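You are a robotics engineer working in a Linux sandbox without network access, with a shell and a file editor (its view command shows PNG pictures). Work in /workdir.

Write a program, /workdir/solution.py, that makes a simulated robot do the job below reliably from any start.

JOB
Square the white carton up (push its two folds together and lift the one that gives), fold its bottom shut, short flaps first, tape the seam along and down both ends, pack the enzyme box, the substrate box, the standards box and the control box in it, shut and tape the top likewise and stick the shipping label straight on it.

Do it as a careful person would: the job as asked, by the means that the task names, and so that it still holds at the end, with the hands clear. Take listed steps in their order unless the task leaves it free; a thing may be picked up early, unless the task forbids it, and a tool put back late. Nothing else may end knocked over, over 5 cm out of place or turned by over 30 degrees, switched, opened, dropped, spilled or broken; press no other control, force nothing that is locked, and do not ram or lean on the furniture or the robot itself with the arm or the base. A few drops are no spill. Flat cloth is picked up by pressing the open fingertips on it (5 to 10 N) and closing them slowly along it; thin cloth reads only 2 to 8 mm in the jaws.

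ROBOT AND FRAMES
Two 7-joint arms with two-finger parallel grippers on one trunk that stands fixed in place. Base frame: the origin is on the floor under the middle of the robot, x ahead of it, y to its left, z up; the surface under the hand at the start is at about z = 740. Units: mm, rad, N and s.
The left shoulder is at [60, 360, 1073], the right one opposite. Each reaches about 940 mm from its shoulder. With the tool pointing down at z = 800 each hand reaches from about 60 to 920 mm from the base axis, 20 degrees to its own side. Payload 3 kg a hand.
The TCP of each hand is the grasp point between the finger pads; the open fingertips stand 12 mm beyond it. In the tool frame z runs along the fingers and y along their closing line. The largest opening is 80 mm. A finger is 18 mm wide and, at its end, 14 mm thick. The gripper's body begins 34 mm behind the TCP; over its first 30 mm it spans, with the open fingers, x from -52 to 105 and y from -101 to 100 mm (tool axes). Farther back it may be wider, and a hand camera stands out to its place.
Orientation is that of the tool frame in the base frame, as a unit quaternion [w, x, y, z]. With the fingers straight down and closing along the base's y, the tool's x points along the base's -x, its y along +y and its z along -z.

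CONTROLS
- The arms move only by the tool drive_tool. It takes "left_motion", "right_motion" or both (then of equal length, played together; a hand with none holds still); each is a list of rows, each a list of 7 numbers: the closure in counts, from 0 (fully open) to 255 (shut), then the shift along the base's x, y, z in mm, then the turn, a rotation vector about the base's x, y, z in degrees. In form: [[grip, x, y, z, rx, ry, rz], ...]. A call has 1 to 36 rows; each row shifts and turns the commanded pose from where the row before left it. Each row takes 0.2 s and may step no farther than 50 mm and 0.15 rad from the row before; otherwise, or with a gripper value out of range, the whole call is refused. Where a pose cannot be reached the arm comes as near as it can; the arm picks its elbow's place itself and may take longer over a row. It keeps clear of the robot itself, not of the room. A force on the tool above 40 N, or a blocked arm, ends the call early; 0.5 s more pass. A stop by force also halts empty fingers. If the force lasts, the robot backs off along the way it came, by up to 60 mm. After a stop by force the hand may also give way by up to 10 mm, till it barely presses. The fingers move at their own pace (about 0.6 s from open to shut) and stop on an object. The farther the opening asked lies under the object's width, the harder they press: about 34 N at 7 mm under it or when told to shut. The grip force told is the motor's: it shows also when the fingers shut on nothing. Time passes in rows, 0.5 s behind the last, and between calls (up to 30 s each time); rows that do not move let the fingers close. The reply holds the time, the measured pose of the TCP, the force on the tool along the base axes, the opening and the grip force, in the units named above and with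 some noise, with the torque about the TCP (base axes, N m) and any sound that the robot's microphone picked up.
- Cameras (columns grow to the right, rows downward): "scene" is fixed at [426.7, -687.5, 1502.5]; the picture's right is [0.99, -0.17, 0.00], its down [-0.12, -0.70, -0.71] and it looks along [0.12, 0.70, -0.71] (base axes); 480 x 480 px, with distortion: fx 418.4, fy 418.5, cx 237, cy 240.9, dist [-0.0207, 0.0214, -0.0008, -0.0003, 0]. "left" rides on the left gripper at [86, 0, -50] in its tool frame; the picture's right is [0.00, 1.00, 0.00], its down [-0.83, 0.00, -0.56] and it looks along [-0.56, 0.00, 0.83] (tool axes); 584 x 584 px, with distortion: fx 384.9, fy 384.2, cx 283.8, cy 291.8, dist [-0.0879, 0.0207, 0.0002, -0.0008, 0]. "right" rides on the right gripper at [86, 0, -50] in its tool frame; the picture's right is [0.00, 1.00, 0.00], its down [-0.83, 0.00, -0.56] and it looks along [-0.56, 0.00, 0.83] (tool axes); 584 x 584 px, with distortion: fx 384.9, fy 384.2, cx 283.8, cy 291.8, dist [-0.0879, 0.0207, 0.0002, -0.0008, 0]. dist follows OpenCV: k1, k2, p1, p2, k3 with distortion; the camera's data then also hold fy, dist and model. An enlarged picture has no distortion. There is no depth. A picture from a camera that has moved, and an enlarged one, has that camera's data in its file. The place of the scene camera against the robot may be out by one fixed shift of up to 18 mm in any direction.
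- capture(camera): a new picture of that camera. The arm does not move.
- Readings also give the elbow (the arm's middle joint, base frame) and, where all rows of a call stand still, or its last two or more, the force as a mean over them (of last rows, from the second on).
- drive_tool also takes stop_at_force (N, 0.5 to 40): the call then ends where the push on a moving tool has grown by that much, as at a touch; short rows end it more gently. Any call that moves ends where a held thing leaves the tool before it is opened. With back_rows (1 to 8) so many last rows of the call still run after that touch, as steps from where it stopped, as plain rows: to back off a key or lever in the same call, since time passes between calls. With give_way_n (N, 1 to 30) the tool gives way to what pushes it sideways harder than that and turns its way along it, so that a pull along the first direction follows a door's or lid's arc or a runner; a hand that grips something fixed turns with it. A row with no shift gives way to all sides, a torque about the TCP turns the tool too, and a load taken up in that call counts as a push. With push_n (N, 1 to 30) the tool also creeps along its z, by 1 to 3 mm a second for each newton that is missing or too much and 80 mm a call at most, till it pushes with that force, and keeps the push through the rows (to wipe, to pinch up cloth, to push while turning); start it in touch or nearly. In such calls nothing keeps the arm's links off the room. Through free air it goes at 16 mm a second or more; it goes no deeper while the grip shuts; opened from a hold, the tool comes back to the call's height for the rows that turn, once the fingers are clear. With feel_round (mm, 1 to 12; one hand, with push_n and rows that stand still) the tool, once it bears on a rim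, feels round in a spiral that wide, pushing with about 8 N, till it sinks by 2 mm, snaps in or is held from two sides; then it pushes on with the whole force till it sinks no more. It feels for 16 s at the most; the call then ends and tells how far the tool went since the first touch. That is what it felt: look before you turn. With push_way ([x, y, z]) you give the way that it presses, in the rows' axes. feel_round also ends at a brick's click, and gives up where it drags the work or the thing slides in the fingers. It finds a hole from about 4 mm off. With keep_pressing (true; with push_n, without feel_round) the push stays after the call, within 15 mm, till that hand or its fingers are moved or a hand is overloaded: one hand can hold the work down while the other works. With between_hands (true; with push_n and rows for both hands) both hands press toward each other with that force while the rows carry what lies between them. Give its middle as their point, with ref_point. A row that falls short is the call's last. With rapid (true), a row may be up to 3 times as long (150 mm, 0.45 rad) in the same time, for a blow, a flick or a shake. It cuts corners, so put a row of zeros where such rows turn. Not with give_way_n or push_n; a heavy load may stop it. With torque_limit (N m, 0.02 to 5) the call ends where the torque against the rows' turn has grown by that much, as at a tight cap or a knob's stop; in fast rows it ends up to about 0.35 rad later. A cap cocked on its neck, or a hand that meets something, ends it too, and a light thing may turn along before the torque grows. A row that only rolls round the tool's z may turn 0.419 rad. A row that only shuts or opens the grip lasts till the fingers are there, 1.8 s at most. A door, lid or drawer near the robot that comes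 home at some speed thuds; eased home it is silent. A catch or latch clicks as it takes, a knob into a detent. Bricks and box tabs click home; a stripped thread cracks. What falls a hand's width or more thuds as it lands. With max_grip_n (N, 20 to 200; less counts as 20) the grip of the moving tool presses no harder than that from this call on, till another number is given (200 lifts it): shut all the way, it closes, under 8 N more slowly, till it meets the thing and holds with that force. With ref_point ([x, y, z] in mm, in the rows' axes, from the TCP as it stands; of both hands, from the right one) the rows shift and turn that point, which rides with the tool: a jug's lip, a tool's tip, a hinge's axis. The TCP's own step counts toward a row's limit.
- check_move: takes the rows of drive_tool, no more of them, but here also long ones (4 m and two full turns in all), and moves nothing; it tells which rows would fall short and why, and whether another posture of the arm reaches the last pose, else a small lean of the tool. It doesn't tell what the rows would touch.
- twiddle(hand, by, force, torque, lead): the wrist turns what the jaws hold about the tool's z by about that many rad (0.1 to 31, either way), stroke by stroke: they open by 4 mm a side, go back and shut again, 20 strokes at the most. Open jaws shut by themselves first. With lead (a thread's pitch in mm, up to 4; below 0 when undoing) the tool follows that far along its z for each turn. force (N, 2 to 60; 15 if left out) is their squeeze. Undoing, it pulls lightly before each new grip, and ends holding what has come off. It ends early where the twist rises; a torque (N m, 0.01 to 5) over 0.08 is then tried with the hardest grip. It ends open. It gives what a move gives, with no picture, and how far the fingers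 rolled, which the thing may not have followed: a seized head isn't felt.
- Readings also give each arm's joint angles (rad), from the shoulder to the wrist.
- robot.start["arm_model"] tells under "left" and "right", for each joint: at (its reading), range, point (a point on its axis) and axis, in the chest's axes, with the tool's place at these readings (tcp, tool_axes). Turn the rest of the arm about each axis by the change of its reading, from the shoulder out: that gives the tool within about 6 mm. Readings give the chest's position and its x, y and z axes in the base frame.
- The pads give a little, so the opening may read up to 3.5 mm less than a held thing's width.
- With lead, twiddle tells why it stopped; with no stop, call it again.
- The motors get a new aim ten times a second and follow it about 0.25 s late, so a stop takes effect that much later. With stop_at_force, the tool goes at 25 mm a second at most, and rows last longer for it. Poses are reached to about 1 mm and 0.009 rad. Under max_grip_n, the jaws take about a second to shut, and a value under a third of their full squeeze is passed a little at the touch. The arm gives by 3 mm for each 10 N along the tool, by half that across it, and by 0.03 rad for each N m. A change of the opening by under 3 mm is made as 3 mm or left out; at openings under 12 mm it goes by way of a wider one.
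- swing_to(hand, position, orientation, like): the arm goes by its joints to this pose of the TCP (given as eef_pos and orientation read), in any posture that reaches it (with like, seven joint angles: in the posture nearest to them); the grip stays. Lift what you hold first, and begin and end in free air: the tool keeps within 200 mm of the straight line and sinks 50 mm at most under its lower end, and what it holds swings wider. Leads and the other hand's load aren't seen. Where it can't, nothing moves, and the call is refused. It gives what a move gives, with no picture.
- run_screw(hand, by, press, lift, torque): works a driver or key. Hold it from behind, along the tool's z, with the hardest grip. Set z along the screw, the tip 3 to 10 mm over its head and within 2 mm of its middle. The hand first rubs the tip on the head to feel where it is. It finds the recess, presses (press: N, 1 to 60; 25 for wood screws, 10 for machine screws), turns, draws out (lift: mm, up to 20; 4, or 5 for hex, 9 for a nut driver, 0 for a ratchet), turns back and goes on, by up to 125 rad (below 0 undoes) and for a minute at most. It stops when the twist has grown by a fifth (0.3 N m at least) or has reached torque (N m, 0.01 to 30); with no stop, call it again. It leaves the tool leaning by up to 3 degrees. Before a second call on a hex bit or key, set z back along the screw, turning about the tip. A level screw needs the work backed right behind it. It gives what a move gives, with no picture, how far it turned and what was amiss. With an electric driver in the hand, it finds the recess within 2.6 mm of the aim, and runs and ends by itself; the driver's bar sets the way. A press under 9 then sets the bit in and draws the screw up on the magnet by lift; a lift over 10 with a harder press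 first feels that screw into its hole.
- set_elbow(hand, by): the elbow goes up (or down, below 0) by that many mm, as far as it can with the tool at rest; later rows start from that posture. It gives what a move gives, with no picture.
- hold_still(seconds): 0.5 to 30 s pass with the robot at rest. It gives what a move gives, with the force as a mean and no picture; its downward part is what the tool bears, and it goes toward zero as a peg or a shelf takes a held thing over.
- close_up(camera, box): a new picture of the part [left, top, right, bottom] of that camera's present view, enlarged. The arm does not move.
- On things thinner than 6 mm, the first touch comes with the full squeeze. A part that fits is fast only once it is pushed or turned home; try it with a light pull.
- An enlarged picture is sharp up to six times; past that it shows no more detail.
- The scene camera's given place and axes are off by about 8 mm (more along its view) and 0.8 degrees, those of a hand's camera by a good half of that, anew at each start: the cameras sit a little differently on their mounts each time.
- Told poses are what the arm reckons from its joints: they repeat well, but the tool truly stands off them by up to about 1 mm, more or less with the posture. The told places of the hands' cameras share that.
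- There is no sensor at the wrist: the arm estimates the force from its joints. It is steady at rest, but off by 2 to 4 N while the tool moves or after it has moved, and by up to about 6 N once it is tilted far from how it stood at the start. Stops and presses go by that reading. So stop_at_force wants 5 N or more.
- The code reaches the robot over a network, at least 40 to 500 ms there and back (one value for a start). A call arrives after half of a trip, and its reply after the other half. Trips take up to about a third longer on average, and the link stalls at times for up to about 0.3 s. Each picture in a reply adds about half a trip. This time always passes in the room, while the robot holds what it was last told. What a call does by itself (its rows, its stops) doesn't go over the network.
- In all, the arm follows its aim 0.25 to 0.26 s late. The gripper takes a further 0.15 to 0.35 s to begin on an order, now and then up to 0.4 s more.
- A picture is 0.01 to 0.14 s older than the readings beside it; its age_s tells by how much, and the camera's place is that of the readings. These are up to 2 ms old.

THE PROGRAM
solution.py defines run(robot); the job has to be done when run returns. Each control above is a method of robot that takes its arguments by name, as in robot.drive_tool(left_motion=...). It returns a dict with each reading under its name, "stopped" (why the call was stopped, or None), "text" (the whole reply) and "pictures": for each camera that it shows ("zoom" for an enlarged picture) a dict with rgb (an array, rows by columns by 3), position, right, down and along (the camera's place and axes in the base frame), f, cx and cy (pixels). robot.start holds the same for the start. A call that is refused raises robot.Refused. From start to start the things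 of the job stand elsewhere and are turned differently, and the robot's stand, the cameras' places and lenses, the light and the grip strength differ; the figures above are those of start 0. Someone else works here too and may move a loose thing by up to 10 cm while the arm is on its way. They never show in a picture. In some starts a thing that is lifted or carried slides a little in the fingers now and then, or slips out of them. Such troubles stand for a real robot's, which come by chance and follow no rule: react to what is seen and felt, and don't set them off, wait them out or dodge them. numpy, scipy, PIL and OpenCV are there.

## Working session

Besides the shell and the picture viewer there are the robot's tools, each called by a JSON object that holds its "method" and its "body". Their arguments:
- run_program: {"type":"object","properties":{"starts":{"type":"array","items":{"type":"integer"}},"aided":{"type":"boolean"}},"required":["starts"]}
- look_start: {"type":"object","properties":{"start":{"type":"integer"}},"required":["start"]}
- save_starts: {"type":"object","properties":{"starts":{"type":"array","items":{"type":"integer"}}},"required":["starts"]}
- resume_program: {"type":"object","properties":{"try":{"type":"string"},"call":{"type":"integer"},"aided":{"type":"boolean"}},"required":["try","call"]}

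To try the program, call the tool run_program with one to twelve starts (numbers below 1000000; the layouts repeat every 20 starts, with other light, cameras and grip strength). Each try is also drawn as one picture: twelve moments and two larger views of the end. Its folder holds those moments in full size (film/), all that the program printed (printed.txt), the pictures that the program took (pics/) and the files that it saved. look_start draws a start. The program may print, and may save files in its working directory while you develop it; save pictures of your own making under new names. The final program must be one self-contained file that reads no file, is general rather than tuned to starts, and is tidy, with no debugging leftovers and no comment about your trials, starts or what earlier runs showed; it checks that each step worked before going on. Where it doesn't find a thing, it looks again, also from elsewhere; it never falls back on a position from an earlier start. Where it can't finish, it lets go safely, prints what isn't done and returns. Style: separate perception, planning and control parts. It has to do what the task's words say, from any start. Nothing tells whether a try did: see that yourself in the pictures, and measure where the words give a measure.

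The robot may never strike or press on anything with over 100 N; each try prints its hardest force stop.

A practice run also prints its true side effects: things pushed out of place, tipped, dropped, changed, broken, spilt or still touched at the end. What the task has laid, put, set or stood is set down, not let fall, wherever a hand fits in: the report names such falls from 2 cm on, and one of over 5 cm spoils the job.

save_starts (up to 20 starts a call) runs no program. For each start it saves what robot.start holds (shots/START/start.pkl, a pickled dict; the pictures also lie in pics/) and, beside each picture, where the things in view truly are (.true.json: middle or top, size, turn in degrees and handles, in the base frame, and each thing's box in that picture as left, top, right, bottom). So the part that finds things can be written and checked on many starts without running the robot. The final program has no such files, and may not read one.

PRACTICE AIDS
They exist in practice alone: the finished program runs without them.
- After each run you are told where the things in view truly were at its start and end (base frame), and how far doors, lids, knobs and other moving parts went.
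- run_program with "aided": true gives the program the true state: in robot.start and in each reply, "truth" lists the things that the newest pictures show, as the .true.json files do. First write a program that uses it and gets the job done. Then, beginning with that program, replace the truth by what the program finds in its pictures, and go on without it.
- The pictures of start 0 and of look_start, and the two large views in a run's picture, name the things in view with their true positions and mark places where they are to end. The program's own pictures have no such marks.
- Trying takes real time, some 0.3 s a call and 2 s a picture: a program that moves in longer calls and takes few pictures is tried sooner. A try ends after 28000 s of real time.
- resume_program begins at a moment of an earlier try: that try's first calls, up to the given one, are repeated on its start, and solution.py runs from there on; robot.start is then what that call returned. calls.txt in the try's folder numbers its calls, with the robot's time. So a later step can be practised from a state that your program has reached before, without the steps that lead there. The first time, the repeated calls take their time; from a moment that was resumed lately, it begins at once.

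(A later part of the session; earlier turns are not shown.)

```bash
cd /workdir && cat src/arms.py src/truesee.py src/aid.py src/extra.py; cat v p
```

```text
# ======================================================================================
# Control
# ======================================================================================

EASY_POSTURE = (0, 0, 0, 2.2, 0, 1, 0)
SAFE_Z = TABLE_Z + 340


class Arms:
    """Moves the hands along lists of poses and keeps the newest readings."""

    def __init__(self, robot):
        self.robot = robot
        self.readings = robot.start
        self.sounds = ""
        self.aim = {hand: opened(self.pose(hand), self.width(hand)) for hand in HANDS}

    def pose(self, hand):
        w, x, y, z = self.readings[hand + "_orientation"]
        return Pose(vec(self.readings[hand + "_eef_pos"]), Rotation.from_quat([x, y, z, w]).as_matrix())

    def force(self, hand):
        return vec(self.readings[hand + "_ft_force"])

    def width(self, hand):
        return self.readings[hand + "_grip_width"]

    def grip_force(self, hand):
        return self.readings[hand + "_gripper_force"]

    def call(self, control, **arguments):
        try:
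            reply = getattr(self.robot, control)(**arguments)
        except self.robot.Refused as refusal:
            raise Trouble(f"{control} was refused: {refusal}") from refusal
        if "left_eef_pos" in reply:
            self.readings = reply
        self.sounds += str(reply.get("heard") or "")
        return reply

    def picture(self, camera):
        return self.call("capture", camera=camera)["pictures"][camera]

    def wait(self, seconds):
        self.call("hold_still", seconds=seconds)

    def take_aim_from_readings(self, *hands):
        for hand in hands:
            self.aim[hand] = opened(self.pose(hand), self.aim[hand].opening)

    def in_steps(self, paths, step, turn):
        """Cuts equally long paths into rows that the hands play together."""
        last = {hand: self.aim[hand] for hand in paths}
        for poses in zip(*paths.values()):
            goal = {hand: Pose(*(old if new is None else new for old, new in zip(last[hand], pose)))
                    for hand, pose in zip(paths, poses)}
            shift = {hand: goal[hand].p - last[hand].p for hand in paths}
            spin = {hand: Rotation.from_matrix(goal[hand].R @ last[hand].R.T).as_rotvec()
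                    for hand in paths}
            count = int(np.ceil(max(max(1, np.linalg.norm(shift[hand]) / step,
                                        np.linalg.norm(spin[hand]) / np.radians(turn))
                                    for hand in paths)))
            for share in np.arange(1, count + 1) / count:
                yield {hand: Pose(last[hand].p + shift[hand] * share,
                                  Rotation.from_rotvec(spin[hand] * share).as_matrix() @ last[hand].R,
                                  goal[hand].opening) for hand in paths}
            last = goal

    def row_to(self, hand, pose):
        last, self.aim[hand] = self.aim[hand], pose
        closure = int(round(np.clip(255 * (1 - pose.opening / 80), 0, 255)))
        spin = Rotation.from_matrix(pose.R @ last.R.T).as_rotvec(degrees=True)
        return [closure, *map(float, pose.p - last.p), *map(float, spin)]

    def move(self, step=40.0, turn=8.0, exact=True, gentle=False, **paths):
        """Plays left= and/or right= lists of poses, at most `step` and `turn` in a row. A stop
        is a Trouble, and so are a pose out of reach, if `exact`, and a touch, if `gentle`."""
        guard = {"stop_at_force": 10} if gentle else {}
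        steps = list(self.in_steps(paths, step, turn))
        for first in range(0, len(steps), 36):
            reply = self.call("drive_tool", **guard, **{
                hand + "_motion": [self.row_to(hand, poses[hand]) for poses in steps[first:first + 36]]
                for hand in paths})
            if reply["stopped"]:
                self.take_aim_from_readings(*HANDS)
                raise Trouble(f"the arm stopped: {reply['stopped']}")
            for hand in paths:
                if any(key.startswith(f"{hand} hand out of reach") for key in reply):
                    miss = np.linalg.norm(self.pose(hand).p - self.aim[hand].p)
                    self.take_aim_from_readings(hand)
                    if exact and miss > 6:
                        raise Trouble(f"the {hand} hand fell {miss:.0f} mm short")

    def move_one(self, hand, *poses, **options):
        self.move(**{hand: poses}, **options)

    def move_both(self, pairs, **options):
        left, right = zip(*pairs)
        self.move(left=left, right=right, **options)

    def shift(self, hand, shift, **options):
        self.move_one(hand, Pose(self.aim[hand].p + shift), **options)

    def set_opening(self, hand, opening):
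        self.move_one(hand, Pose(opening=opening), Pose())

    def travel(self, **goals):
        """Goes through free air towards one pose a hand. A wide turn leads through the wrist's
        middle position, since the shorter way round may be barred by its stops."""
        paths = {hand: [goal, Pose(), Pose()] for hand, goal in goals.items()}
        if any(np.trace(goal.R @ self.aim[hand].R.T) < 0 for hand, goal in goals.items()):
            for hand, goal in goals.items():
                paths[hand].insert(0, Pose((self.aim[hand].p + goal.p) / 2, DOWN))
        self.move(exact=False, **paths)

    def reach(self, **goals):
        """Travels, and makes up for what the way fell short."""
        self.travel(**goals)
        if any(np.linalg.norm(self.pose(hand).p - goal.p) > 3 for hand, goal in goals.items()):
            self.wait(0.5)
            self.take_aim_from_readings(*goals)
            self.move(**{hand: [goal, Pose()] for hand, goal in goals.items()})
        self.take_aim_from_readings(*goals)

    def swing(self, hand, pose, posture):
        """Goes by the joints to a pose high in free air, in the posture nearest the given one."""
        x, y, z, w = map(float, Rotation.from_matrix(pose.R).as_quat())
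        reply = self.call("swing_to", hand=hand, position=list(map(float, pose.p)),
                          orientation=[w, x, y, z], like=list(map(float, posture)))
        self.take_aim_from_readings(hand)
        if reply["stopped"]:
            raise Trouble(f"the arm stopped: {reply['stopped']}")

    def untwist(self):
        """Brings an elbow that has wandered aside up again. The hands have to be high."""
        for hand in HANDS:
            joints = self.readings[hand + "_joint angles"]
            if abs(joints[2]) > 1.3 or joints[1] < -0.8:
                self.swing(hand, self.pose(hand), EASY_POSTURE)

    def rise(self, *hands):
        """Straight up, to above everything on the table."""
        self.move(exact=False, **{hand: [Pose(np.maximum(self.aim[hand].p, (-np.inf, -np.inf, SAFE_Z)))]
                                  for hand in hands})

    def rest(self, *hands):
        """Up and to the hand's own side, and out of any twisted posture."""
        rest = {hand: Pose(vec(480, SHOULDER[hand][1] * 1.2, SAFE_Z), DOWN) for hand in hands}
        self.rise(*hands)
        for hand in hands:
            if abs(self.readings[hand + "_joint angles"][6]) > 2.4:
                self.swing(hand, rest[hand], EASY_POSTURE)
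        self.move(exact=False, **{hand: [rest[hand]] for hand in hands})
        for hand in hands:
            if np.abs(vec(self.readings[hand + "_joint angles"]) - EASY_POSTURE).max() > 0.8:
                self.swing(hand, rest[hand], EASY_POSTURE)


class View:
    def __init__(s,*a): pass
    def remounted(s,m): return s
def fit_mount(v): return np.zeros(6)
EDGES={0:(350,650),1:(305,700),2:(450,700),3:(305,550),4:(350,550),5:(255,550),6:(300,700),7:(250,650),8:(400,660),9:(395,600),10:(350,600),11:(350,600),12:(400,550),13:(300,700),14:(355,650),15:(300,550),16:(290,550),17:(400,550),18:(350,650),19:(300,650)}
def find_table_edges(v):
    c=FIRST['white carton']['centre']; return EDGES[min(range(20),key=lambda i:level_distance(c,LAYOUTS[i]))]
def find_gun(v,g=None): return true_gun()
def find_label(v,g=None): return true_label()
def find_box(v,name,g=None): return true_box(name)
def find_tube(v,g=None): return true_tube()
def find_carton(v,g): return true_carton(g)
def find_leaflet_foot(v): return TRUE['leaflet']['centre'][0]-96.5 if 'leaflet' in TRUE else 900

# ---------------- development only ----------------
import pickle,base64,time
np.set_printoptions(precision=1,suppress=True,linewidth=200)
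TRUE={}; FIRST={}; FRESH=set(); LOG=[]; NCALL=[0]; PICS=[]
def soak(r,moved):
    if moved: FRESH.clear(); PICS.clear()
    for t in r.get('truth') or []: TRUE[t['name']]=t; FIRST.setdefault(t['name'],t); FRESH.add(t['name'])
_call=Arms.call
def call(s,control,**k):
    if control=='swing_to': print('  swing',NCALL[0]+1,k['hand'],np.round(s.readings[k['hand']+'_joint angles'],1).tolist())
    r=_call(s,control,**k); NCALL[0]+=1; soak(r,control not in('capture','swing_to'))
    if r.get('heard') and set(str(r['heard']).replace(',',' ').replace("'",' ').replace('[',' ').replace(']',' ').split())-{'rip'}: print('  heard',NCALL[0],str(r['heard'])[:60])
    for key in r:
        if 'out of reach' in key: h=key.split()[0]; d=np.linalg.norm(s.pose(h).p-s.aim[h].p); print('  short',NCALL[0],h,round(d),np.round(r[h+'_joint angles'],2).tolist())
    return r
Arms.call=call
def true_gun(): t=TRUE['blue tape gun']; return Place(*t['centre'][:2],t['yaw'])
def true_label(): t=TRUE['shipping label']; return Place(*t['centre'][:2],t['yaw']+90)
def true_box(n): t=TRUE[n+' box']; return Box(*t['centre'][:2],t['yaw'],BOX_SIZES[n])
def true_tube():
    t=TRUE['white carton']; w=[n for n in('white carton left wall','white carton right wall') if n in FRESH]
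    return Tube(*t['centre'][:2],t['yaw']+90,TRUE[w[0]]['now'] if w else 180-TRUE['white carton back wall']['now'])
def true_carton(g):
    up=g.rim==RIM_UPRIGHT; s=-1 if up else 1; own={'front':(0,HALF_WIDTH),'back':(0,-HALF_WIDTH),'left':(s*HALF_LENGTH,0),'right':(-s*HALF_LENGTH,0)}; P=[];Q=[]
    for n in FRESH:
        w=n.split()
        if n=='white carton': P.append(own['front']); Q.append(TRUE[n]['centre'][:2])
        elif w[0]=='white' and w[-1]=='wall': P.append(own[w[2]]); Q.append(TRUE[n]['centre'][:2])
        elif w[0]=='white' and w[-1]=='flap': P.append(own[w[2]]); Q.append(TRUE[n]['pivot'][:2])
    P=np.c_[np.array(P),np.zeros(len(P))]; Q=np.array(Q); P[:,0]+=P[:,1]*s*cos(true_tube().corner)
    x=optimize.least_squares(lambda x:(Place(*x).to_base(P)[:,:2]-Q).ravel(),[g.x,g.y,g.yaw])
    if abs(x.fun).max()>2.5: print('TRUTH FIT',abs(x.fun).max())
    a=lambda n,d:TRUE[k]['now'] if (k:=f"white carton {n} {'top' if up else 'bottom'} flap") in FRESH else d
    return Carton(*x.x,g.rim,a('front',g.left),a('back',g.right),a('left' if up else 'right',g.near_flap),a('right' if up else 'left',g.far_flap))
def show(o): return ' '.join(f'{v:.1f}' if np.isscalar(v) else str(v) for v in vars(o).values()) if hasattr(o,'yaw') else str(o)
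def note(s,tag):
    a=s.arms; snd=a.sounds.count('rip'); a.sounds=a.sounds.replace('rip','')
    print(' ',NCALL[0],tag,*[f"{h[0]}{a.force(h).round().astype(int)}w{a.width(h):.1f}q"+','.join(f'{v:.1f}' for v in a.readings[h+'_joint angles']) for h in HANDS],f'rip{snd}' if snd else '')
Job.note=note
_look=Job.look
def look(s,**p):
    v=_look(s,**p); LOG.append(dict(step=s.now,calls={h:NCALL[0]-len(p)+1+i for i,h in enumerate(p)},truth={n:TRUE[n] for n in FRESH},state=pickle.dumps(state(s)),widths={h:s.arms.width(h) for h in HANDS},poses={h:tuple(s.arms.pose(h)[:2]) for h in HANDS})); return v
Job.look=look
for nm in('locate_tube','locate_carton'):
    def w(s,_f=getattr(Job,nm),**k):
        o=_f(s,**k); print(' ',NCALL[0],'saw',show(o),*[f"{n[:3]}{o.to_own(vec(TRUE[n+' box']['centre'])).round()}{TRUE[n+' box']['yaw']:.0f}/{TRUE[n+' box']['tilt']}" for n in BOX_SIZES if s.now in BOX_SIZES and n+' box' in FRESH and level_distance(TRUE[n+' box']['centre'],o.at())<150]); return o
    setattr(Job,nm,w)
def enc(o):
    if hasattr(o,'__dataclass_fields__'): return ('@',type(o).__name__,{k:enc(v) for k,v in vars(o).items()})
    return {k:enc(v) for k,v in o.items()} if isinstance(o,dict) else o
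def dec(o):
    if isinstance(o,tuple) and len(o) and isinstance(o[0],str) and o[0]=='@': return globals()[o[1]](**({'back':712} if o[1]=='Workplace' else {})|dec(o[2]))
    return {k:dec(v) for k,v in o.items()} if isinstance(o,dict) else o
def state(j): return enc({k:v for k,v in vars(j).items() if k not in('arms','views','gun_rest')})
def run(robot):
    soak(robot.start,True); j=Job(robot); steps=j.steps(); names=[n for n,_ in steps]; marks={}
    if FROM:
        d=pickle.loads(base64.b64decode(FROM[1])); vars(j).update(dec(d['state'])); NCALL[0]=d['call']; TRUE.update(d['true']); steps=steps[names.index(FROM[0]):]
    try:
        for n,f in steps:
            j.now=n; j.arms.wait(.5); marks[n]=dict(call=NCALL[0],state=state(j),true=dict(TRUE)); print(n,NCALL[0],j.arms.readings['time'])
            if n==UPTO: break
            for k in range(3):
                try: f(); break
                except Trouble as t:
                    if k==2 or not any(w in str(t) for w in('in the fingers','left the tool')): raise
                    print('AGAIN',NCALL[0],t); j.let_go()
        if 'shipping label' in FRESH and j.carton and not UPTO: t=TRUE['shipping label']; print('label',j.carton.to_own(vec(t['centre'])),t['yaw']+90-j.carton.yaw,t['foot_top_z'])
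    except Trouble as t:
        print('TROUBLE',NCALL[0],t); j.note(''); [j.arms.picture(c) for c in('scene','left','right')]
    finally:
        pickle.dump(dict(marks=marks,log=LOG),open('log.pkl','wb'))

def note2(s,tag):
    note(s,tag)
    if s.gun_rest and tag in('free','near wall'): s.arms.picture('left'); s.arms.picture('scene'); print('      ',show(true_carton(s.carton))[:20])
Job.note=note2
#!/bin/bash
# v [cols size] : montage of the last run's pictures (regex filter in $F, run dir in $R)
cd /workdir/runs; d=${R:-$(ls -d * | sort -n | tail -1)}; cd $d*/pics
python3 /workdir/tmp/mont.py /workdir/tmp/m1.jpg ${1:-4} ${2:-400} $(ls *.png | grep -v ^000 | grep -E "${F:-.}" | sort -n | tail -${N:-24})
#!/bin/bash
cd /workdir/runs; d=${R:-$(ls -d * | sort -n | tail -1)}; cat $d*/printed.txt
```

```bash
cd /workdir && cat src/job.py
```

```text
class Job:
    """The steps of the job. Each looks first, so it can be begun again after a Trouble."""

    def __init__(self, robot):
        self.arms = Arms(robot)
        self.mounts = {hand: np.zeros(6) for hand in HANDS}
        self.workplace = self.tube = self.carton = self.gun = self.label = None
        self.boxes = {}
        self.station = None         # of the gun's roller on the carton
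        self.gun_rest = None        # where the gun was taken up, while it is in the hand

    # ---- looking ----

    def look(self, **poses):
        self.arms.travel(**poses)
        return [View(self.arms.picture(hand), self.mounts[hand]) for hand in poses]

    def look_round(self, middle):
        self.arms.rise(*HANDS)
        left, right = carton_view_poses(middle)
        self.views = self.look(left=left, right=right)
        self.arms.untwist()
        return self.views

    def locate_tube(self, **expected):
        tube = replace(self.tube, **expected)
        self.tube = find_tube(self.look_round(tube.at() + 85 * wall_direction(tube, tube.corner)), tube)
        return self.tube

    def locate_carton(self, **expected):
        self.carton = replace(self.carton, **expected)
        self.look_round(self.carton.lid(up=-20))
        self.carton = find_carton(self.views, self.carton)
        return self.carton

    def survey(self):
        pairs = [self.look(left=left, right=right) for left, right in survey_poses()]
        views = []
        for hand, own in zip(HANDS, zip(*pairs)):
            self.mounts[hand] = fit_mount(own)
            views += [view.remounted(self.mounts[hand]) for view in own]
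        self.gun = find_gun(views)
        self.workplace = Workplace(*find_table_edges(views), find_leaflet_foot(views), self.gun)
        self.tube = find_tube(views)
        self.label = find_label(views)
        self.boxes = {name: find_box(views, name) for name in BOX_SIZES}
        self.arms.rest(*HANDS)

    # ---- making room ----

    def locate_box(self, name, R=None):
        box = self.boxes[name]
        hover = Pose(box.at(up=165), box_grasp(box, box.size).R if R is None else R, 80)
        self.boxes[name] = find_box(self.look(left=hover), name, box)
        return self.boxes[name]

    def grip_box(self, name, grasp):
        arms = self.arms
        arms.reach(left=shifted(grasp, 50 * Z))
        arms.move_one("left", grasp, gentle=True)
        arms.set_opening("left", 0)
        if abs(arms.width("left") + 1.5 - self.boxes[name].size[1]) > 4:
            raise Trouble(f"the {name} box isn't in the fingers")

    def slide_box(self, name, pull):
        arms, box = self.arms, self.boxes[name]
        on_top = Pose(box.at(up=box.size[2] + PAD), DOWN, 0)
        arms.reach(left=shifted(on_top, 115 * Z))
        arms.move_one("left", shifted(on_top, 10 * Z), step=25)
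        arms.move_one("left", shifted(on_top, -2 * Z), Pose(), shifted(on_top, pull - 2 * Z), step=3)
        self.note("slid")
        arms.shift("left", 115 * Z)
        self.boxes[name] = replace(box, x=box.x + pull[0], y=box.y + pull[1])

    def park_boxes(self):
        arms = self.arms
        while move := next_parking_move(self.workplace, self.boxes):
            name, slot = move
            box = self.locate_box(name)
            pull = forward_pull(self.workplace, self.tube, self.boxes, name)
            if pull is not None:
                self.slide_box(name, pull)
                box = self.locate_box(name)
            grasp, goal = box_grasp(box, box.size), box_grasp(slot, box.size)
            self.grip_box(name, grasp)
            arms.move_one("left", Pose(grasp.p + 55 * Z), Pose(goal.p + 55 * Z, goal.R), step=25)
            arms.move_one("left", Pose(goal.p + 10 * Z), Pose(goal.p + Z), Pose(), step=15)
            arms.set_opening("left", goal.opening)
            arms.shift("left", 130 * Z)
            self.boxes[name] = Box(slot.x, slot.y, slot.yaw, box.size)

    # ---- setting the carton up ----

    def drag_flat(self, tube, goal):
        arms = self.arms
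        left, right = dragging_poses(tube, 110)
        arms.reach(left=left, right=right)
        arms.move_both([dragging_poses(tube, 20)], step=25)
        arms.move_both([dragging_poses(tube, 8)], step=3)
        self.note("drag")
        off_gun = replace(tube, y=max(tube.y + 15, goal.y))
        arms.move_both([dragging_poses(Place(*numbers), 8) for numbers in np.linspace(
            (off_gun.x, off_gun.y, off_gun.yaw), (goal.x, goal.y, goal.yaw), 16)], step=12)
        arms.move_both([dragging_poses(goal, 8), dragging_poses(goal, 40)], step=15)

    def square_up(self):
        arms, goal = self.arms, self.workplace.lying
        for _ in range(3):
            tube = self.locate_tube()
            if tube.near(goal, 12, 4):
                break
            self.drag_flat(tube, goal)
            self.tube = Tube(goal.x, goal.y, goal.yaw)
        else:
            raise Trouble("the flat carton doesn't lie where there is room")

        def at_folds(corner, gap=0.0):
            return fold_stop_pose(tube, corner, gap), fold_lift_pose(tube, corner, gap)

        left, right = at_folds(2, 14)
        arms.reach(left=shifted(left, 110 * Z), right=shifted(right, 110 * Z))
        arms.move_both([(shifted(left, 8 * Z), shifted(right, 8 * Z))], step=15)
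        arms.move_both([(left, right)], step=2)
        self.note("down")
        arms.move_both([at_folds(2)], step=2)
        arms.move_both([at_folds(corner) for corner in (8, 14, 20, 30, 45, 60, 70, 80, 88)], step=6, turn=3)
        arms.move_one("right", upper_wall_pose(tube, 88, -3), step=2)
        self.note("press")
        arms.move_one("left", Pose(arms.aim["left"].p + 20 * tube.across + 50 * Z),
                      Pose(tube.at(0, 300, 280), leaning(tube.across, 0)), step=20)
        # The creases spring back, so they are bent as far past square and held there.
        over = [upper_wall_pose(tube, corner, -3) for corner in np.linspace(88, 134, 20)]
        arms.move_one("right", *over)
        arms.wait(20)
        self.note("over")
        arms.move_one("right", *over[::-1])
        arms.shift("right", 20 * Z, step=5)
        if abs(self.locate_tube(corner=90).corner - 90) > 12:
            raise Trouble("the carton doesn't stand square")

    def stand_bottom_up(self):
        arms, tube, goal = self.arms, self.tube, self.workplace.standing
        if tube.y > goal.y + 20:        # the right wrist needs room beside the left shoulder
            arms.rest("right")
            behind = fold_stop_pose(tube, 90, 20)
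            arms.reach(left=shifted(behind, 180 * Z))
            arms.move_one("left", behind, step=20)
            self.tube = replace(tube, y=goal.y, yaw=0)
            arms.move_one("left", fold_stop_pose(self.tube, 90), fold_stop_pose(self.tube, 90, 30), step=8)
            tube = self.locate_tube()
        path = standing_up_path(tube, goal)
        arms.rest(*HANDS)
        ahead = opened(shifted(path[0], -50 * tube.along), 40)
        arms.move_one("right", Pose(ahead.p + 130 * Z), exact=False)
        arms.reach(right=shifted(ahead, 70 * Z))
        arms.move_one("right", ahead, path[0], Pose(), step=15)
        arms.set_opening("right", 0)
        self.note("pinch")
        arms.move_one("right", *path)
        self.note("stood")
        arms.set_opening("right", 40)
        self.carton = Carton(goal.x, goal.y, goal.yaw, RIM_BOTTOM_UP)

    # ---- folding ----

    def spread_long_flaps(self):
        arms, carton = self.arms, self.carton

        def both(*numbers):
            return [spreading_pose(carton, side, *numbers) for side in (1, -1)]

        left, right = both(0, 140, -60)
        arms.reach(left=left, right=right)
        arms.move_both([both(0, 118, 18), both(0, 68, 18)], step=15)
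        arms.move_both([both(angle) for angle in (*range(0, -86, -5), -85, -85, -85, -85)])
        self.note("spread")
        arms.move_both([both(angle) for angle in range(-80, -29, -10)] + [both(-30, 160)])
        carton = self.locate_carton(left=-46, right=-46)
        if max(carton.left, carton.right) > -30:
            raise Trouble("the long flaps don't stay spread")

    def open_near_flap(self):
        """Bends it out of the packing arm's way, while the other hand holds the far flap."""
        arms, carton = self.arms, self.carton
        pinch = Pose(carton.at(HALF_LENGTH, 15, carton.rim + 68), leaning(carton.across, 8), 40)
        above = shifted(pinch, 50 * Z), near_flap_opening_pose(carton, 0, 115, 8)
        aside = shifted(above[0], 170 * carton.across), shifted(above[1], -170 * carton.across)
        arms.move_both([aside], exact=False)
        arms.reach(left=above[0], right=above[1])
        arms.move_both([(pinch, near_flap_opening_pose(carton, 0, 68, 8))], step=12)
        arms.set_opening("left", 0)
        angles = (*range(0, -76, -5), *[-75] * 5, -60, -45, -30)
        arms.move_one("right", *(near_flap_opening_pose(carton, angle) for angle in angles))
        self.note("near flap")
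        arms.set_opening("left", 40)
        arms.move_both([above, aside], exact=False)
        if self.locate_carton(near_flap=-40).near_flap > -25:
            raise Trouble("the near flap doesn't stay open")

    def fold_short_flaps(self, near_angle):
        """Bends them far in and holds them there, so that they spring back only to about level."""
        arms, carton = self.arms, self.carton
        lag = min(carton.near_flap, 0)

        def both(angle, *numbers):
            return (short_flap_pose(carton, 1, angle, *numbers),
                    short_flap_pose(carton, -1, min(angle + lag * np.interp(angle, (0, 90), (1, 0)), near_angle), *numbers))

        left, right = both(0, 110, 10)
        arms.move_both([(shifted(left, 170 * carton.across), shifted(right, -170 * carton.across))], exact=False)
        arms.reach(left=left, right=right)
        arms.move_both([both(0, 50, 10), both(0, 50, 2)], step=12)
        arms.move_both([both(angle) for angle in range(5, 156, 5)])
        arms.wait(6)
        self.note("short")
        arms.move_both([both(angle) for angle in range(150, 84, -10)])
        left, right = (shifted(pose, 120 * Z) for pose in both(90))
        arms.move_both([(left, right), (shifted(left, 200 * carton.across), shifted(right, -200 * carton.across))],
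                       exact=False)
        carton = self.locate_carton(near_flap=0.6 * near_angle, far_flap=90)
        if min(carton.near_flap, carton.far_flap) < 55:
            raise Trouble("the short flaps don't stay folded")

    def approach_long_flaps(self, along, **sides):
        carton = self.carton
        outside = {hand: long_flap_pose(carton, side, along, -48, 35) for hand, side in sides.items()}
        self.arms.reach(**{hand: shifted(pose, 120 * Z + 15 * sides[hand] * carton.across)
                           for hand, pose in outside.items()})
        self.arms.move(step=15, **{hand: [shifted(pose, 12 * sides[hand] * carton.across),
                                          long_flap_pose(carton, sides[hand], along, -48, 8)]
                                   for hand, pose in outside.items()})

    def turn_long_flaps(self, along, angles, **sides):
        self.arms.move(**{hand: [long_flap_pose(self.carton, side, along, angle) for angle in angles]
                          for hand, side in sides.items()})

    def fold_long_flaps(self):
        arms, carton = self.arms, self.carton
        shutting, along = range(-45, 91, 3), 0
        if carton.rim == RIM_BOTTOM_UP:
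            self.approach_long_flaps(along, left=1, right=-1)
            self.turn_long_flaps(along, shutting, left=1, right=-1)
        else:
            # The near flap stands up too far to be passed, so it is held down for the first.
            along = -62
            holding = Pose(carton.lid(-90, -40, PAD - CARD), leaning(-carton.across, 0), 50)
            arms.reach(right=shifted(holding, 110 * Z))
            arms.move_one("right", shifted(holding, 25 * Z), shifted(holding, 4 * Z), step=15)
            arms.move_one("right", shifted(holding, -7 * Z), step=2)
            self.note("rim")
            self.approach_long_flaps(along, left=1)
            self.turn_long_flaps(along, shutting, left=1)
            arms.shift("right", 15 * Z, step=5)
            arms.move_one("right", shifted(holding, 120 * Z), shifted(holding, 120 * Z - 150 * carton.across))
            self.approach_long_flaps(along, right=-1)
            self.turn_long_flaps(along, shutting, right=-1)
        arms.wait(6)
        self.note("long")
        self.turn_long_flaps(along, range(90, 30, -5), left=1, right=-1)
        arms.move_both([[Pose(arms.aim[hand].p + 70 * Z + 150 * side * carton.across)
                         for hand, side in zip(HANDS, (1, -1))]], exact=False)
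        carton = self.locate_carton(left=53, right=53)
        if min(carton.left, carton.right) < 35:
            raise Trouble("the long flaps don't stay folded")

    # ---- taping ----

    def take_gun(self):
        arms = self.arms
        arms.rest("right")
        self.gun = find_gun(self.look(right=opened(shifted(gun_grasp(self.gun), 220 * Z), 80)), self.gun)
        grasp = gun_grasp(self.gun)
        arms.reach(right=shifted(grasp, 40 * Z))
        arms.move_one("right", grasp, Pose(), step=8)
        arms.set_opening("right", 0)
        if abs(arms.width("right") - 21.5) > 4:
            raise Trouble("the tape gun isn't in the fingers")
        self.gun_rest = self.workplace.gun
        arms.move_one("right", *gun_raising_path(self.gun))
        self.note("raised")

    def put_gun_back(self):
        arms, path = self.arms, gun_raising_path(self.gun_rest)[::-1]
        above = path[0]
        arms.move_one("right", Pose(vec(*above.p[:2], max(arms.aim["right"].p[2], above.p[2])), above.R),
                      step=30, exact=False)
        arms.reach(right=above)
        arms.move_one("right", *path, step=10, turn=4.5)
        self.note("laid")
        arms.set_opening("right", 60)
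        self.gun_rest = None

    def roll(self, *stations, **options):
        """Leads the roller through stations of (along, up, lean, twist), turning about it."""
        path = []
        for station in stations:
            station = np.pad(vec(station), (0, 4 - len(station)))
            count = int(abs(station[2] - self.station[2]) / 3) + 2
            path += [taping_pose(self.carton, *s) for s in np.linspace(self.station, station, count)[1:]]
            self.station = station
        self.arms.move_one("right", *path, **options)

    def bear_on(self, station_at, normal, force):
        """Goes deeper by the millimetre till the roller presses with this force; returns how deep."""
        unloaded = self.arms.force("right")
        for depth in range(1, 20):
            self.roll(station_at(depth))
            if (self.arms.force("right") - unloaded) @ normal > force:
                return depth
        raise Trouble("the roller doesn't meet the carton")

    def hold_flaps_down(self):
        arms, path = self.arms, holding_down_path(self.carton)
        arms.reach(left=shifted(path[0], 45 * Z))
        arms.move_one("left", *path, step=10)
        view = self.look(right=carton_view_poses(self.carton.lid(up=-20))[1])
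        self.carton = find_carton(view, replace(self.carton, left=90, right=90))

    def tape_far_end(self):
        """Up the far wall. The handle yields in the pads, so the hand keeps closing in."""
        arms, carton = self.arms, self.carton
        self.station = vec(145, 50, 0, 0)
        behind = taping_pose(carton, *self.station)
        arms.move_one("right", Pose(vec(*arms.aim["right"].p[:2], behind.p[2])), step=30, exact=False)
        arms.reach(right=behind)
        self.roll((142, -TAIL), step=20)
        self.note("free")
        self.roll((124, -TAIL), (118, -4), step=3)
        self.note("up")
        self.roll((118, 17), step=3)
        self.note("edge")

    def tape_along(self, unstrained):
        """Along the seam, the left hand moving out of the way once the tape holds the flaps."""
        arms, carton = self.arms, self.carton
        start = 118 - 3.2 * gun_twist(arms.width("right") - unstrained)
        self.roll((start, 17, -10), step=4, turn=3)
        up = 16 - self.bear_on(lambda depth: (start, 16 - depth, -10), Z, 7.5)
        self.note(f"top {up}")
        self.roll((45, up - 0.5, -10), step=8)
        self.note("top")
        arms.shift("left", 30 * Z, step=5)
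        arms.shift("left", 10 * Z + 230 * carton.across, step=25, exact=False)
        self.roll((-113, up - 0.5, -8), (-113, up - 0.5, -8), (-119, up + 7, -8), step=8)
        self.note("end")

    def tape_near_end(self, unstrained):
        """Over the edge with the handle upright, down the wall with it level, and tilted to cut."""
        arms, carton = self.arms, self.carton
        self.roll((-130, 15, 5), (-139, 9, 25), (-142, 6, 80), step=4, turn=3)
        arms.take_aim_from_readings("right")
        astride_tape = press_pose(carton.lid(60), -carton.along, 0, 80)
        arms.move_one("left", shifted(astride_tape, 30 * Z + 230 * carton.across), exact=False)
        arms.reach(left=shifted(astride_tape, 20 * Z))
        arms.move_one("left", shifted(astride_tape, -6 * Z), step=4)
        twist = gun_twist(arms.width("right") - unstrained)
        self.roll((-140, -9, 80, twist), step=4)
        self.note("round")
        wall = self.bear_on(lambda depth: (depth - 139, -9, 80, twist), -carton.along, 6) - 139
        self.note(f"wall {wall}")
        self.roll((wall + 1.5, -TAIL, 80, twist), step=3)
        self.note("near wall")
        twist = gun_twist(arms.width("right") - unstrained)
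        self.roll((wall - 2, -TAIL, 50, twist), turn=3)
        arms.sounds = ""
        for lean in range(44, 28, -3):
            self.roll(*[(wall - 2, -TAIL, lean, twist)] * 2, turn=1.5)
            if "snap" in arms.sounds:
                break
        self.note(f"cut {lean}")
        self.roll((-175, -TAIL, 40), step=8)

    def tape_seam(self):
        arms, carton = self.arms, self.locate_carton()
        self.hold_flaps_down()
        self.take_gun()
        unstrained = arms.width("right")
        self.tape_far_end()
        self.tape_along(unstrained)
        self.tape_near_end(unstrained)
        arms.shift("left", 20 * Z, step=5)
        arms.shift("left", 40 * Z + 200 * carton.across, exact=False)
        self.roll((-175, 60, 30), step=30, exact=False)
        self.put_gun_back()
        carton = self.locate_carton(left=90, right=90)
        if min(carton.left, carton.right) < 80:
            raise Trouble("the tape doesn't hold the flaps")

    def open_carton(self):
        self.locate_carton()
        self.spread_long_flaps()
        if self.carton.rim == RIM_UPRIGHT:
            self.open_near_flap()

    def fold_bottom(self):
        self.fold_short_flaps(155)
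        self.fold_long_flaps()

    def fold_top(self):
        self.fold_short_flaps(124)
        self.fold_long_flaps()

    def turn_over(self):
        arms, carton, goal = self.arms, self.carton, self.workplace.standing
        start, end = carton.at(up=109), goal.at(up=80)
        high = (start + end) / 2 * (1, 1, 0) + (TABLE_Z + 185) * Z

        def both(middle, roll, gap):
            turn = (goal.yaw - carton.yaw) * roll / 180
            return [squeezing_pose(carton, side, middle, roll, gap, turn) for side in (1, -1)]

        left, right = both(start + 150 * Z, 0, 70)
        arms.reach(left=left, right=right)
        arms.move_both([both(start, 0, 25)], step=25)
        arms.move_both([both(start, 0, -3.5)], step=3)
        self.note("squeeze")
        way = np.transpose([start + 30 * Z, high, high, end + 25 * Z])
        arms.move_both([both(vec([np.interp(roll, (0, 40, 130, 180), part) for part in way]), roll, -3.5)
                        for roll in range(0, 181, 6)], step=15)
        arms.move_both([both(end - 0.5 * Z, 180, -3.5)] * 3 + [both(end, 180, 10)], step=4)
        arms.move_both([both(end + 30 * Z, 180, 60)]
                       + [both(end + 220 * Z, roll, 120) for roll in (180, 120, 60, 0)], exact=False)
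        self.carton = Carton(goal.x, goal.y, goal.yaw, RIM_UPRIGHT)

    # ---- packing ----

    def pack(self, name):
        arms, berth, carton = self.arms, BERTHS[name], self.carton
        arms.rest(*HANDS)
        box = self.locate_box(name, leaning(rot(Z, 15) @ Y, -10))
        grasp = packing_grasp(box, berth)
        arms.reach(left=shifted(grasp, 150 * Z))
        self.grip_box(name, grasp)
        goal = packing_pose(carton, box.size, berth)
        entry = shifted(goal, 35 * Z + (5 if berth.row == 0 else -6) * carton.along)
        arms.shift("left", 30 * Z, step=10)
        arms.shift("left", 170 * Z)
        arms.reach(left=Pose(entry.p * (1, 1, 0) + (TABLE_Z + 240) * Z, goal.R))
        arms.move_one("left", entry, step=15)
        arms.move_one("left", shifted(goal, 22 * Z), goal, step=5)
        self.note("down")
        arms.set_opening("left", box.size[1] + (24 if berth.row == 0 else 12))
        arms.move_one("left", entry, *nudging_path(carton, name), step=8, turn=4)
        arms.shift("left", 180 * Z, step=25)
        self.locate_carton()

    # ---- labelling ----

    def stick_label(self):
        arms, carton = self.arms, self.carton
        arms.rest(*HANDS)
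        top = self.label.at(up=FEEDER_HEIGHT)
        label = self.label = find_label(self.look(right=viewing(top + (-90, 0, 260), top)), self.label)
        grip = LabelGrip.suited_to(label)
        edge = label.at(LABEL_OVERHANG - LABEL_LENGTH / 2, 0, FEEDER_HEIGHT)
        pinch = grip.pose(edge, label.along, 48, back=25)
        arms.move_one("right", Pose(vec(520, -420, TABLE_Z + 260), DOWN, 60), exact=False)
        ahead = shifted(pinch, -25 * label.along)
        arms.reach(right=shifted(pinch, 100 * Z))
        arms.move_one("right", shifted(pinch, 25 * Z - 8 * label.along), shifted(pinch, -8 * label.along), pinch, step=10)
        self.note("at label")
        arms.move_one("right", *(Pose(opening=w) for w in (45, 30, 20, 0, 0, 0)))
        self.note("pinched")
        arms.shift("right", 40 * Z - 12 * label.along, step=3)
        arms.shift("right", 110 * Z + 30 * label.along, step=10, exact=False)
        self.note("peeled")

        def held(along, up, pitch):
            return grip.pose(carton.lid(along, 43, up), carton.along, pitch)

        arms.move_one("right", Pose(vec(560, arms.aim["right"].p[1], SAFE_Z)), exact=False)
        arms.swing("right", held(-20, 230, 30), grip.laying_posture)
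        arms.reach(right=held(-20, 100, 30))
        arms.wait(1)
        self.note("over")
        arms.move_one("right", held(-22, 84, 30), held(-28, 76, 35), held(-35, 66, 42), step=3, turn=2)
        self.note("draped")

        def press(along, up):
            return press_pose(carton.lid(along, 43, up), rot(Z, 50) @ carton.along, 28, 10)

        arms.reach(left=shifted(press(90, 150), 120 * carton.across))
        arms.reach(left=press(75, 45))
        arms.move_one("left", press(47, 15), press(47, -3), Pose(), Pose(), step=4)
        self.note("pinned")
        arms.set_opening("right", 16)
        arms.shift("right", -45 * carton.along, step=3)
        self.note("off")
        arms.shift("right", 100 * Z - 30 * carton.along - 150 * carton.across, exact=False)
        for along in (28, 10, -10, -28, -47):
            arms.shift("left", 18 * Z)
            arms.move_one("left", press(along, 15), press(along, -3), Pose(), step=5)
        self.note("pressed")
        arms.rest(*HANDS)
        self.locate_carton()

    def let_go(self):
        """Sets down what the hands hold and takes them clear."""
        self.arms.rise(*HANDS)
        if self.gun_rest and self.arms.width("right") > 15:
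            self.put_gun_back()
        self.arms.rest(*HANDS)

    def steps(self):
        return [("survey", self.survey), ("park", self.park_boxes), ("square", self.square_up),
                ("stand", self.stand_bottom_up), ("open1", self.open_carton), ("fold1", self.fold_bottom),
                ("tape1", self.tape_seam), ("flip", self.turn_over), ("open2", self.open_carton),
                *((name, lambda name=name: self.pack(name)) for name in BOX_SIZES),
                ("fold2", self.fold_top), ("tape2", self.tape_seam), ("label", self.stick_label)]
```

```bash
cd /workdir && ls runs | tail -5; ls runs/065*; ./p | tail -30; tail -25 runs/065*/calls.txt | cut -c1-400; ls runs/065*/pics | tail -20
```

```text
061_start7
062_start7
063_start7
064_start7
065_start7
calls.txt
film
film.png
log.pkl
pics
printed.txt
solution.py
AGAIN 167 the arm stopped: stopped in row 9 (right hand): the held thing left the tool; the commanded pose is now the measured one
  174 saw 471.3 110.2 0.5 187.0 53.4 53.4 92.3 91.1
  186 raised l[ 0  2 18]w43.3q0.6,-0.2,0.1,2.8,-0.4,0.4,1.0 r[ 0  1 -6]w21.8q-0.9,0.5,0.6,2.5,1.2,1.7,0.3 
  189 free l[ 0  2 18]w43.3q0.6,-0.2,0.1,2.8,-0.4,0.4,1.0 r[ 0  1 -7]w21.8q-0.2,0.8,0.8,1.7,1.7,1.2,0.6 
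       471.2 109.5 0.7 187.
  192 up l[-1  2 19]w43.3q0.6,-0.2,0.1,2.8,-0.4,0.4,1.0 r[ 4  0 -8]w23.0q-0.3,0.7,0.9,1.8,1.8,1.2,0.6 rip2
  193 edge l[ 0  2 18]w43.3q0.6,-0.2,0.1,2.8,-0.4,0.4,1.0 r[ 1  0 -7]w21.8q-0.3,0.7,0.9,1.8,1.8,1.1,0.6 rip1
  201 top 9 l[ 0  2 18]w43.7q0.6,-0.2,0.1,2.8,-0.4,0.4,1.0 r[2 1 3]w21.8q-0.2,0.8,0.9,1.7,1.8,1.1,0.8 
  202 top l[ 1  2 17]w43.7q0.6,-0.2,0.1,2.8,-0.4,0.4,1.0 r[0 2 4]w21.8q-0.3,0.6,1.0,2.0,1.9,1.1,0.7 rip2
  205 end l[0 1 0]w43.7q0.4,-0.7,-0.4,3.0,-0.5,0.5,0.4 r[-1  1 -7]w21.8q-0.7,0.1,1.4,2.5,2.3,1.4,0.6 rip4
  212 round l[-1  2 15]w79.6q0.8,0.2,-0.3,2.3,0.1,0.7,0.4 r[ 0  2 -6]w21.8q-0.4,-0.5,1.6,2.9,2.5,1.7,-0.9 
  219 wall -132 l[ 1  3 16]w79.6q0.8,0.2,-0.3,2.2,0.1,0.7,0.4 r[-6  2 -6]w21.8q-0.5,-0.5,1.6,2.8,2.5,1.7,-0.9 rip1
  220 near wall l[ 1  4 14]w80.0q0.8,0.2,-0.3,2.2,0.1,0.7,0.4 r[-7  2 -4]w21.8q-0.7,-0.5,1.9,2.8,2.5,1.8,-0.9 rip2
       473.1 109.0 1.0 187.
  heard 226 snap
  226 cut 38 l[ 1  3 14]w80.0q0.8,0.2,-0.3,2.2,0.1,0.7,0.4 r[-1  1 -6]w21.8q-0.6,-0.2,1.4,2.7,2.3,1.7,-0.2 
  233 laid l[0 1 0]w80.0q0.7,-0.1,-0.6,2.4,-0.1,0.8,0.2 r[ 1  1 -4]w21.8q-0.0,0.4,0.3,2.5,-0.1,0.7,0.2 
  238 saw 472.0 110.0 1.0 187.0 90.3 90.3 92.2 91.0
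flip 239 653.3
  242 squeeze l[-4 12  0]w80.0q1.7,-1.3,-2.0,2.6,-0.1,0.4,-1.9 r[  0 -10   0]w80.0q-0.1,0.5,0.6,2.3,1.7,0.8,-2.8 
open2 246 681.8
  250 saw 462.3 112.0 -0.1 102.8 0.8 0.6 -0.0 0.0
  253 spread l[-1  0  6]w59.7q1.2,0.1,-0.9,2.7,0.6,0.4,-1.8 r[1 2 3]w60.1q-0.1,0.3,0.7,2.4,-0.2,0.4,-0.8 
  258 saw 462.5 112.3 0.1 102.8 -45.5 -45.2 -0.0 0.0
  263 near flap l[0 2 2]w3.1q0.8,0.3,-0.4,2.2,0.4,0.7,-1.4 r[ 0  0 -1]w0.0q-0.0,0.3,1.0,2.4,-0.3,0.5,-0.3 
  269 saw 461.6 116.0 -1.6 102.8 -45.4 -45.1 -36.5 -0.5
enzyme 270 734.4
AGAIN 280 the arm stopped: stopped in row 4 (left hand): the held thing left the tool; the commanded pose is now the measured one
TROUBLE 290 the arm stopped: stopped in row 2 (left hand): the force on the tool changed by as much as was asked; the commanded pose now lies on the row's line, as far along as the tool got
  290  l[0 1 2]w66.7q-0.4,0.6,-0.1,2.4,0.1,-0.2,-3.0 r[ 1  1 -1]w80.0q-0.7,-0.4,0.5,2.4,0.2,1.1,-0.4 
269 732.6 s capture
270 734.4 s hold_still
271 735.6 s drive_tool
272 740.8 s drive_tool
273 744.3 s drive_tool
274 744.8 s capture
275 746.8 s drive_tool
276 749.5 s drive_tool
277 752.6 s drive_tool
278 755.1 s drive_tool
279 756.7 s drive_tool
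280 758.6 s drive_tool
281 760.4 s drive_tool
282 761.6 s drive_tool
283 764.8 s drive_tool
284 766.1 s drive_tool
285 767.3 s drive_tool
286 770.7 s drive_tool
287 771.3 s capture
288 774.8 s drive_tool
289 776.8 s drive_tool
290 779.8 s drive_tool
291 780.2 s capture
292 780.9 s capture
293 781.6 s capture
297_right.json
297_right.png
304_left.json
304_left.png
305_right.json
305_right.png
316_left.json
316_left.png
317_right.json
317_right.png
322_left.json
322_left.png
336_left.json
336_left.png
340_scene.json
340_scene.png
341_left.json
341_left.png
342_right.json
342_right.png
```

```bash
cd /workdir && N=7 ./v 4 480
```

```text
(no output)
```

View /workdir/tmp/m1.jpg

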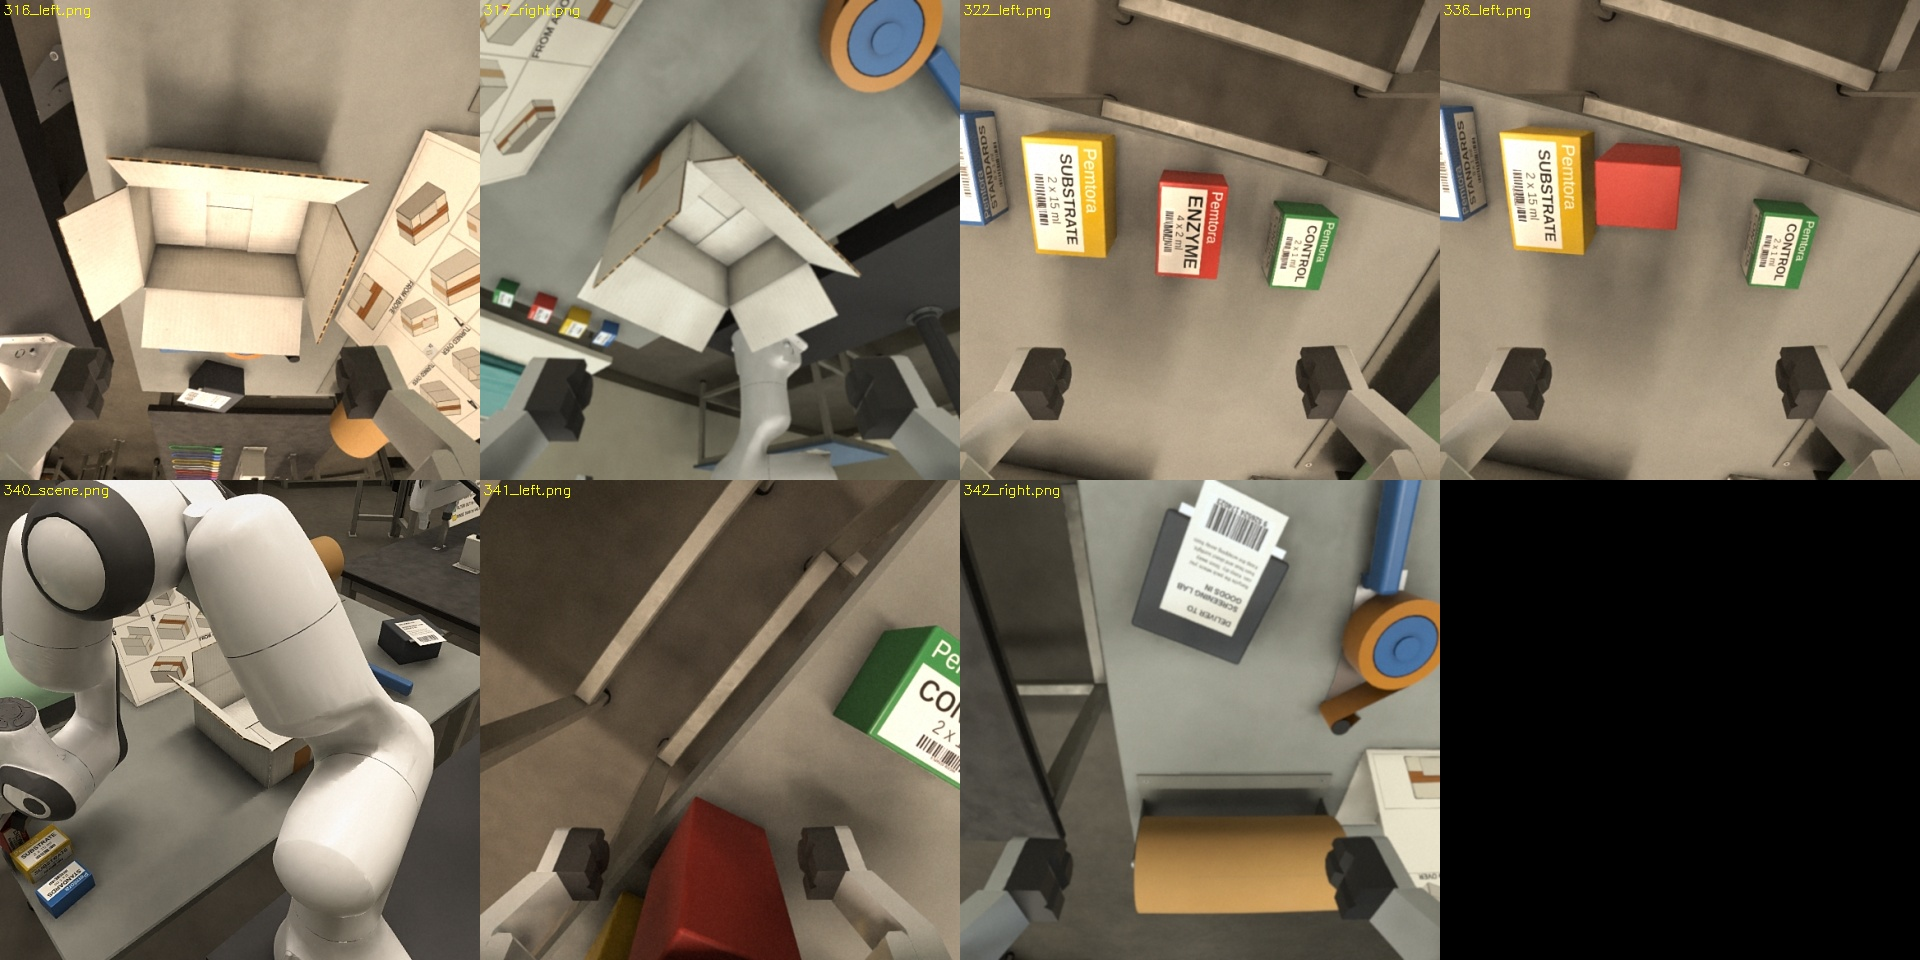

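```bash
cd /workdir && python3 -c "
import pickle
L=pickle.load(open('runs/065_start7/log.pkl','rb'))
for e in L['log'][-2:]: print(e['truth']['enzyme box'])
t=L['marks']['enzyme']['true']
print(list(t))
import json,glob
for i in range(20):
    T=json.load(open(glob.glob(f'runs/03[012]_start{i}/truth.json')[0]))
    g=T['blue tape gun']; f=[v for k,v in T.items() if 'feeder' in k or 'dispenser' in k]
    print(i,[round(v) for v in g['centre'][:2]],round(g['yaw']),[round(v) for v in T['shipping label']['centre'][:2]],round(T['shipping label']['yaw']+90),[round(v) for v in T['white carton']['centre'][:2]],round(T['white carton']['yaw']+90),[round(v) for v in T['leaflet']['centre'][:2]] if 'leaflet' in T else None,[[round(v) for v in T[n+' box']['centre'][:2]] for n in('enzyme','substrate','standards','control')])
"
```

```text
{'name': 'enzyme box', 'centre': [548.0, 596.0, 758.0], 'size': [70.0, 45.0, 36.0], 'yaw': -80.0, 'tilt': 0, 'foot_top_z': [740.0, 776.0]}
{'name': 'enzyme box', 'centre': [524.0, 625.0, 775.0], 'size': [70.0, 45.0, 36.0], 'yaw': -141.0, 'tilt': 90, 'foot_top_z': [740.0, 810.0]}
['white carton', 'enzyme box', 'white carton inside', 'substrate box', 'standards box', 'control box', 'shipping label', 'white carton left top flap', 'label feeder', 'white carton front top flap', 'white carton left wall', 'blue tape gun', 'white carton back top flap', 'white carton left bottom flap', 'white carton back bottom flap', 'white carton back wall', 'leaflet', 'white carton front bottom flap', 'white carton right top flap', 'white carton right wall', 'white carton right bottom flap']
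0 [679, -194] 1 [565, -403] 23 [517, 126] -9 None [[536, 389], [783, 308], [631, 437], [706, 140]]
1 [486, -157] -5 [565, -347] 12 [468, 221] -8 [820, 100] [[671, 436], [463, 581], [654, 558], [480, 407]]
2 [643, -131] -3 [662, -315] -22 [671, 225] 3 None [[654, 442], [657, 589], [510, 508], [778, 455]]
3 [567, -292] 1 [405, -495] 1 [470, 62] 3 None [[389, 265], [482, 383], [707, 86], [572, 250]]
4 [590, -286] 7 [687, -484] -22 [498, 67] 32 None [[524, 280], [614, 419], [633, 258], [717, 142]]
5 [436, -294] 8 [451, -493] 25 [469, 129] -19 [838, -44] [[680, 248], [379, 399], [643, -21], [550, 324]]
6 [540, -142] -6 [635, -341] 24 [500, 198] 13 [863, 109] [[595, 534], [492, 524], [395, 387], [741, 443]]
7 [482, -205] 6 [435, -408] -22 [389, 288] 35 [809, 53] [[615, 343], [471, 537], [368, 502], [667, 467]]
8 [612, -184] -6 [670, -355] 2 [549, 169] 2 None [[541, 351], [496, 455], [762, 315], [636, 380]]
9 [655, -243] 6 [749, -435] -9 [646, 157] 23 [1004, -15] [[451, 365], [609, 388], [735, 458], [833, 395]]
10 [606, -280] -8 [659, -445] -2 [598, 99] -33 None [[416, 236], [618, 333], [430, 455], [763, 227]]
11 [554, -256] -1 [518, -415] 6 [497, 91] 17 None [[717, 404], [519, 287], [783, 32], [619, 346]]
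12 [664, -334] 0 [581, -517] 18 [581, 90] -3 [885, -17] [[472, 345], [620, 319], [734, 297], [542, 499]]
13 [568, -162] -8 [523, -329] 2 [447, 215] -5 [887, 128] [[634, 376], [379, 421], [532, 445], [671, 238]]
14 [558, -215] 0 [575, -370] 0 [550, 170] 0 None [[482, 365], [726, 345], [548, 518], [696, 509]]
15 [509, -315] 0 [525, -470] 0 [500, 70] 0 None [[364, 362], [729, 388], [570, 240], [688, 179]]
16 [610, -289] 1 [415, -490] -34 [461, 32] 18 [893, -69] [[596, 233], [706, 419], [699, 258], [442, 305]]
17 [622, -318] -3 [527, -496] -1 [576, 72] -16 None [[745, 268], [609, 460], [744, 433], [664, 315]]
18 [575, -188] -15 [517, -406] 26 [489, 163] 3 None [[668, 262], [551, 452], [717, 26], [761, 227]]
19 [557, -201] 3 [519, -377] -39 [501, 270] -19 None [[416, 507], [728, 378], [660, 552], [555, 465]]
```

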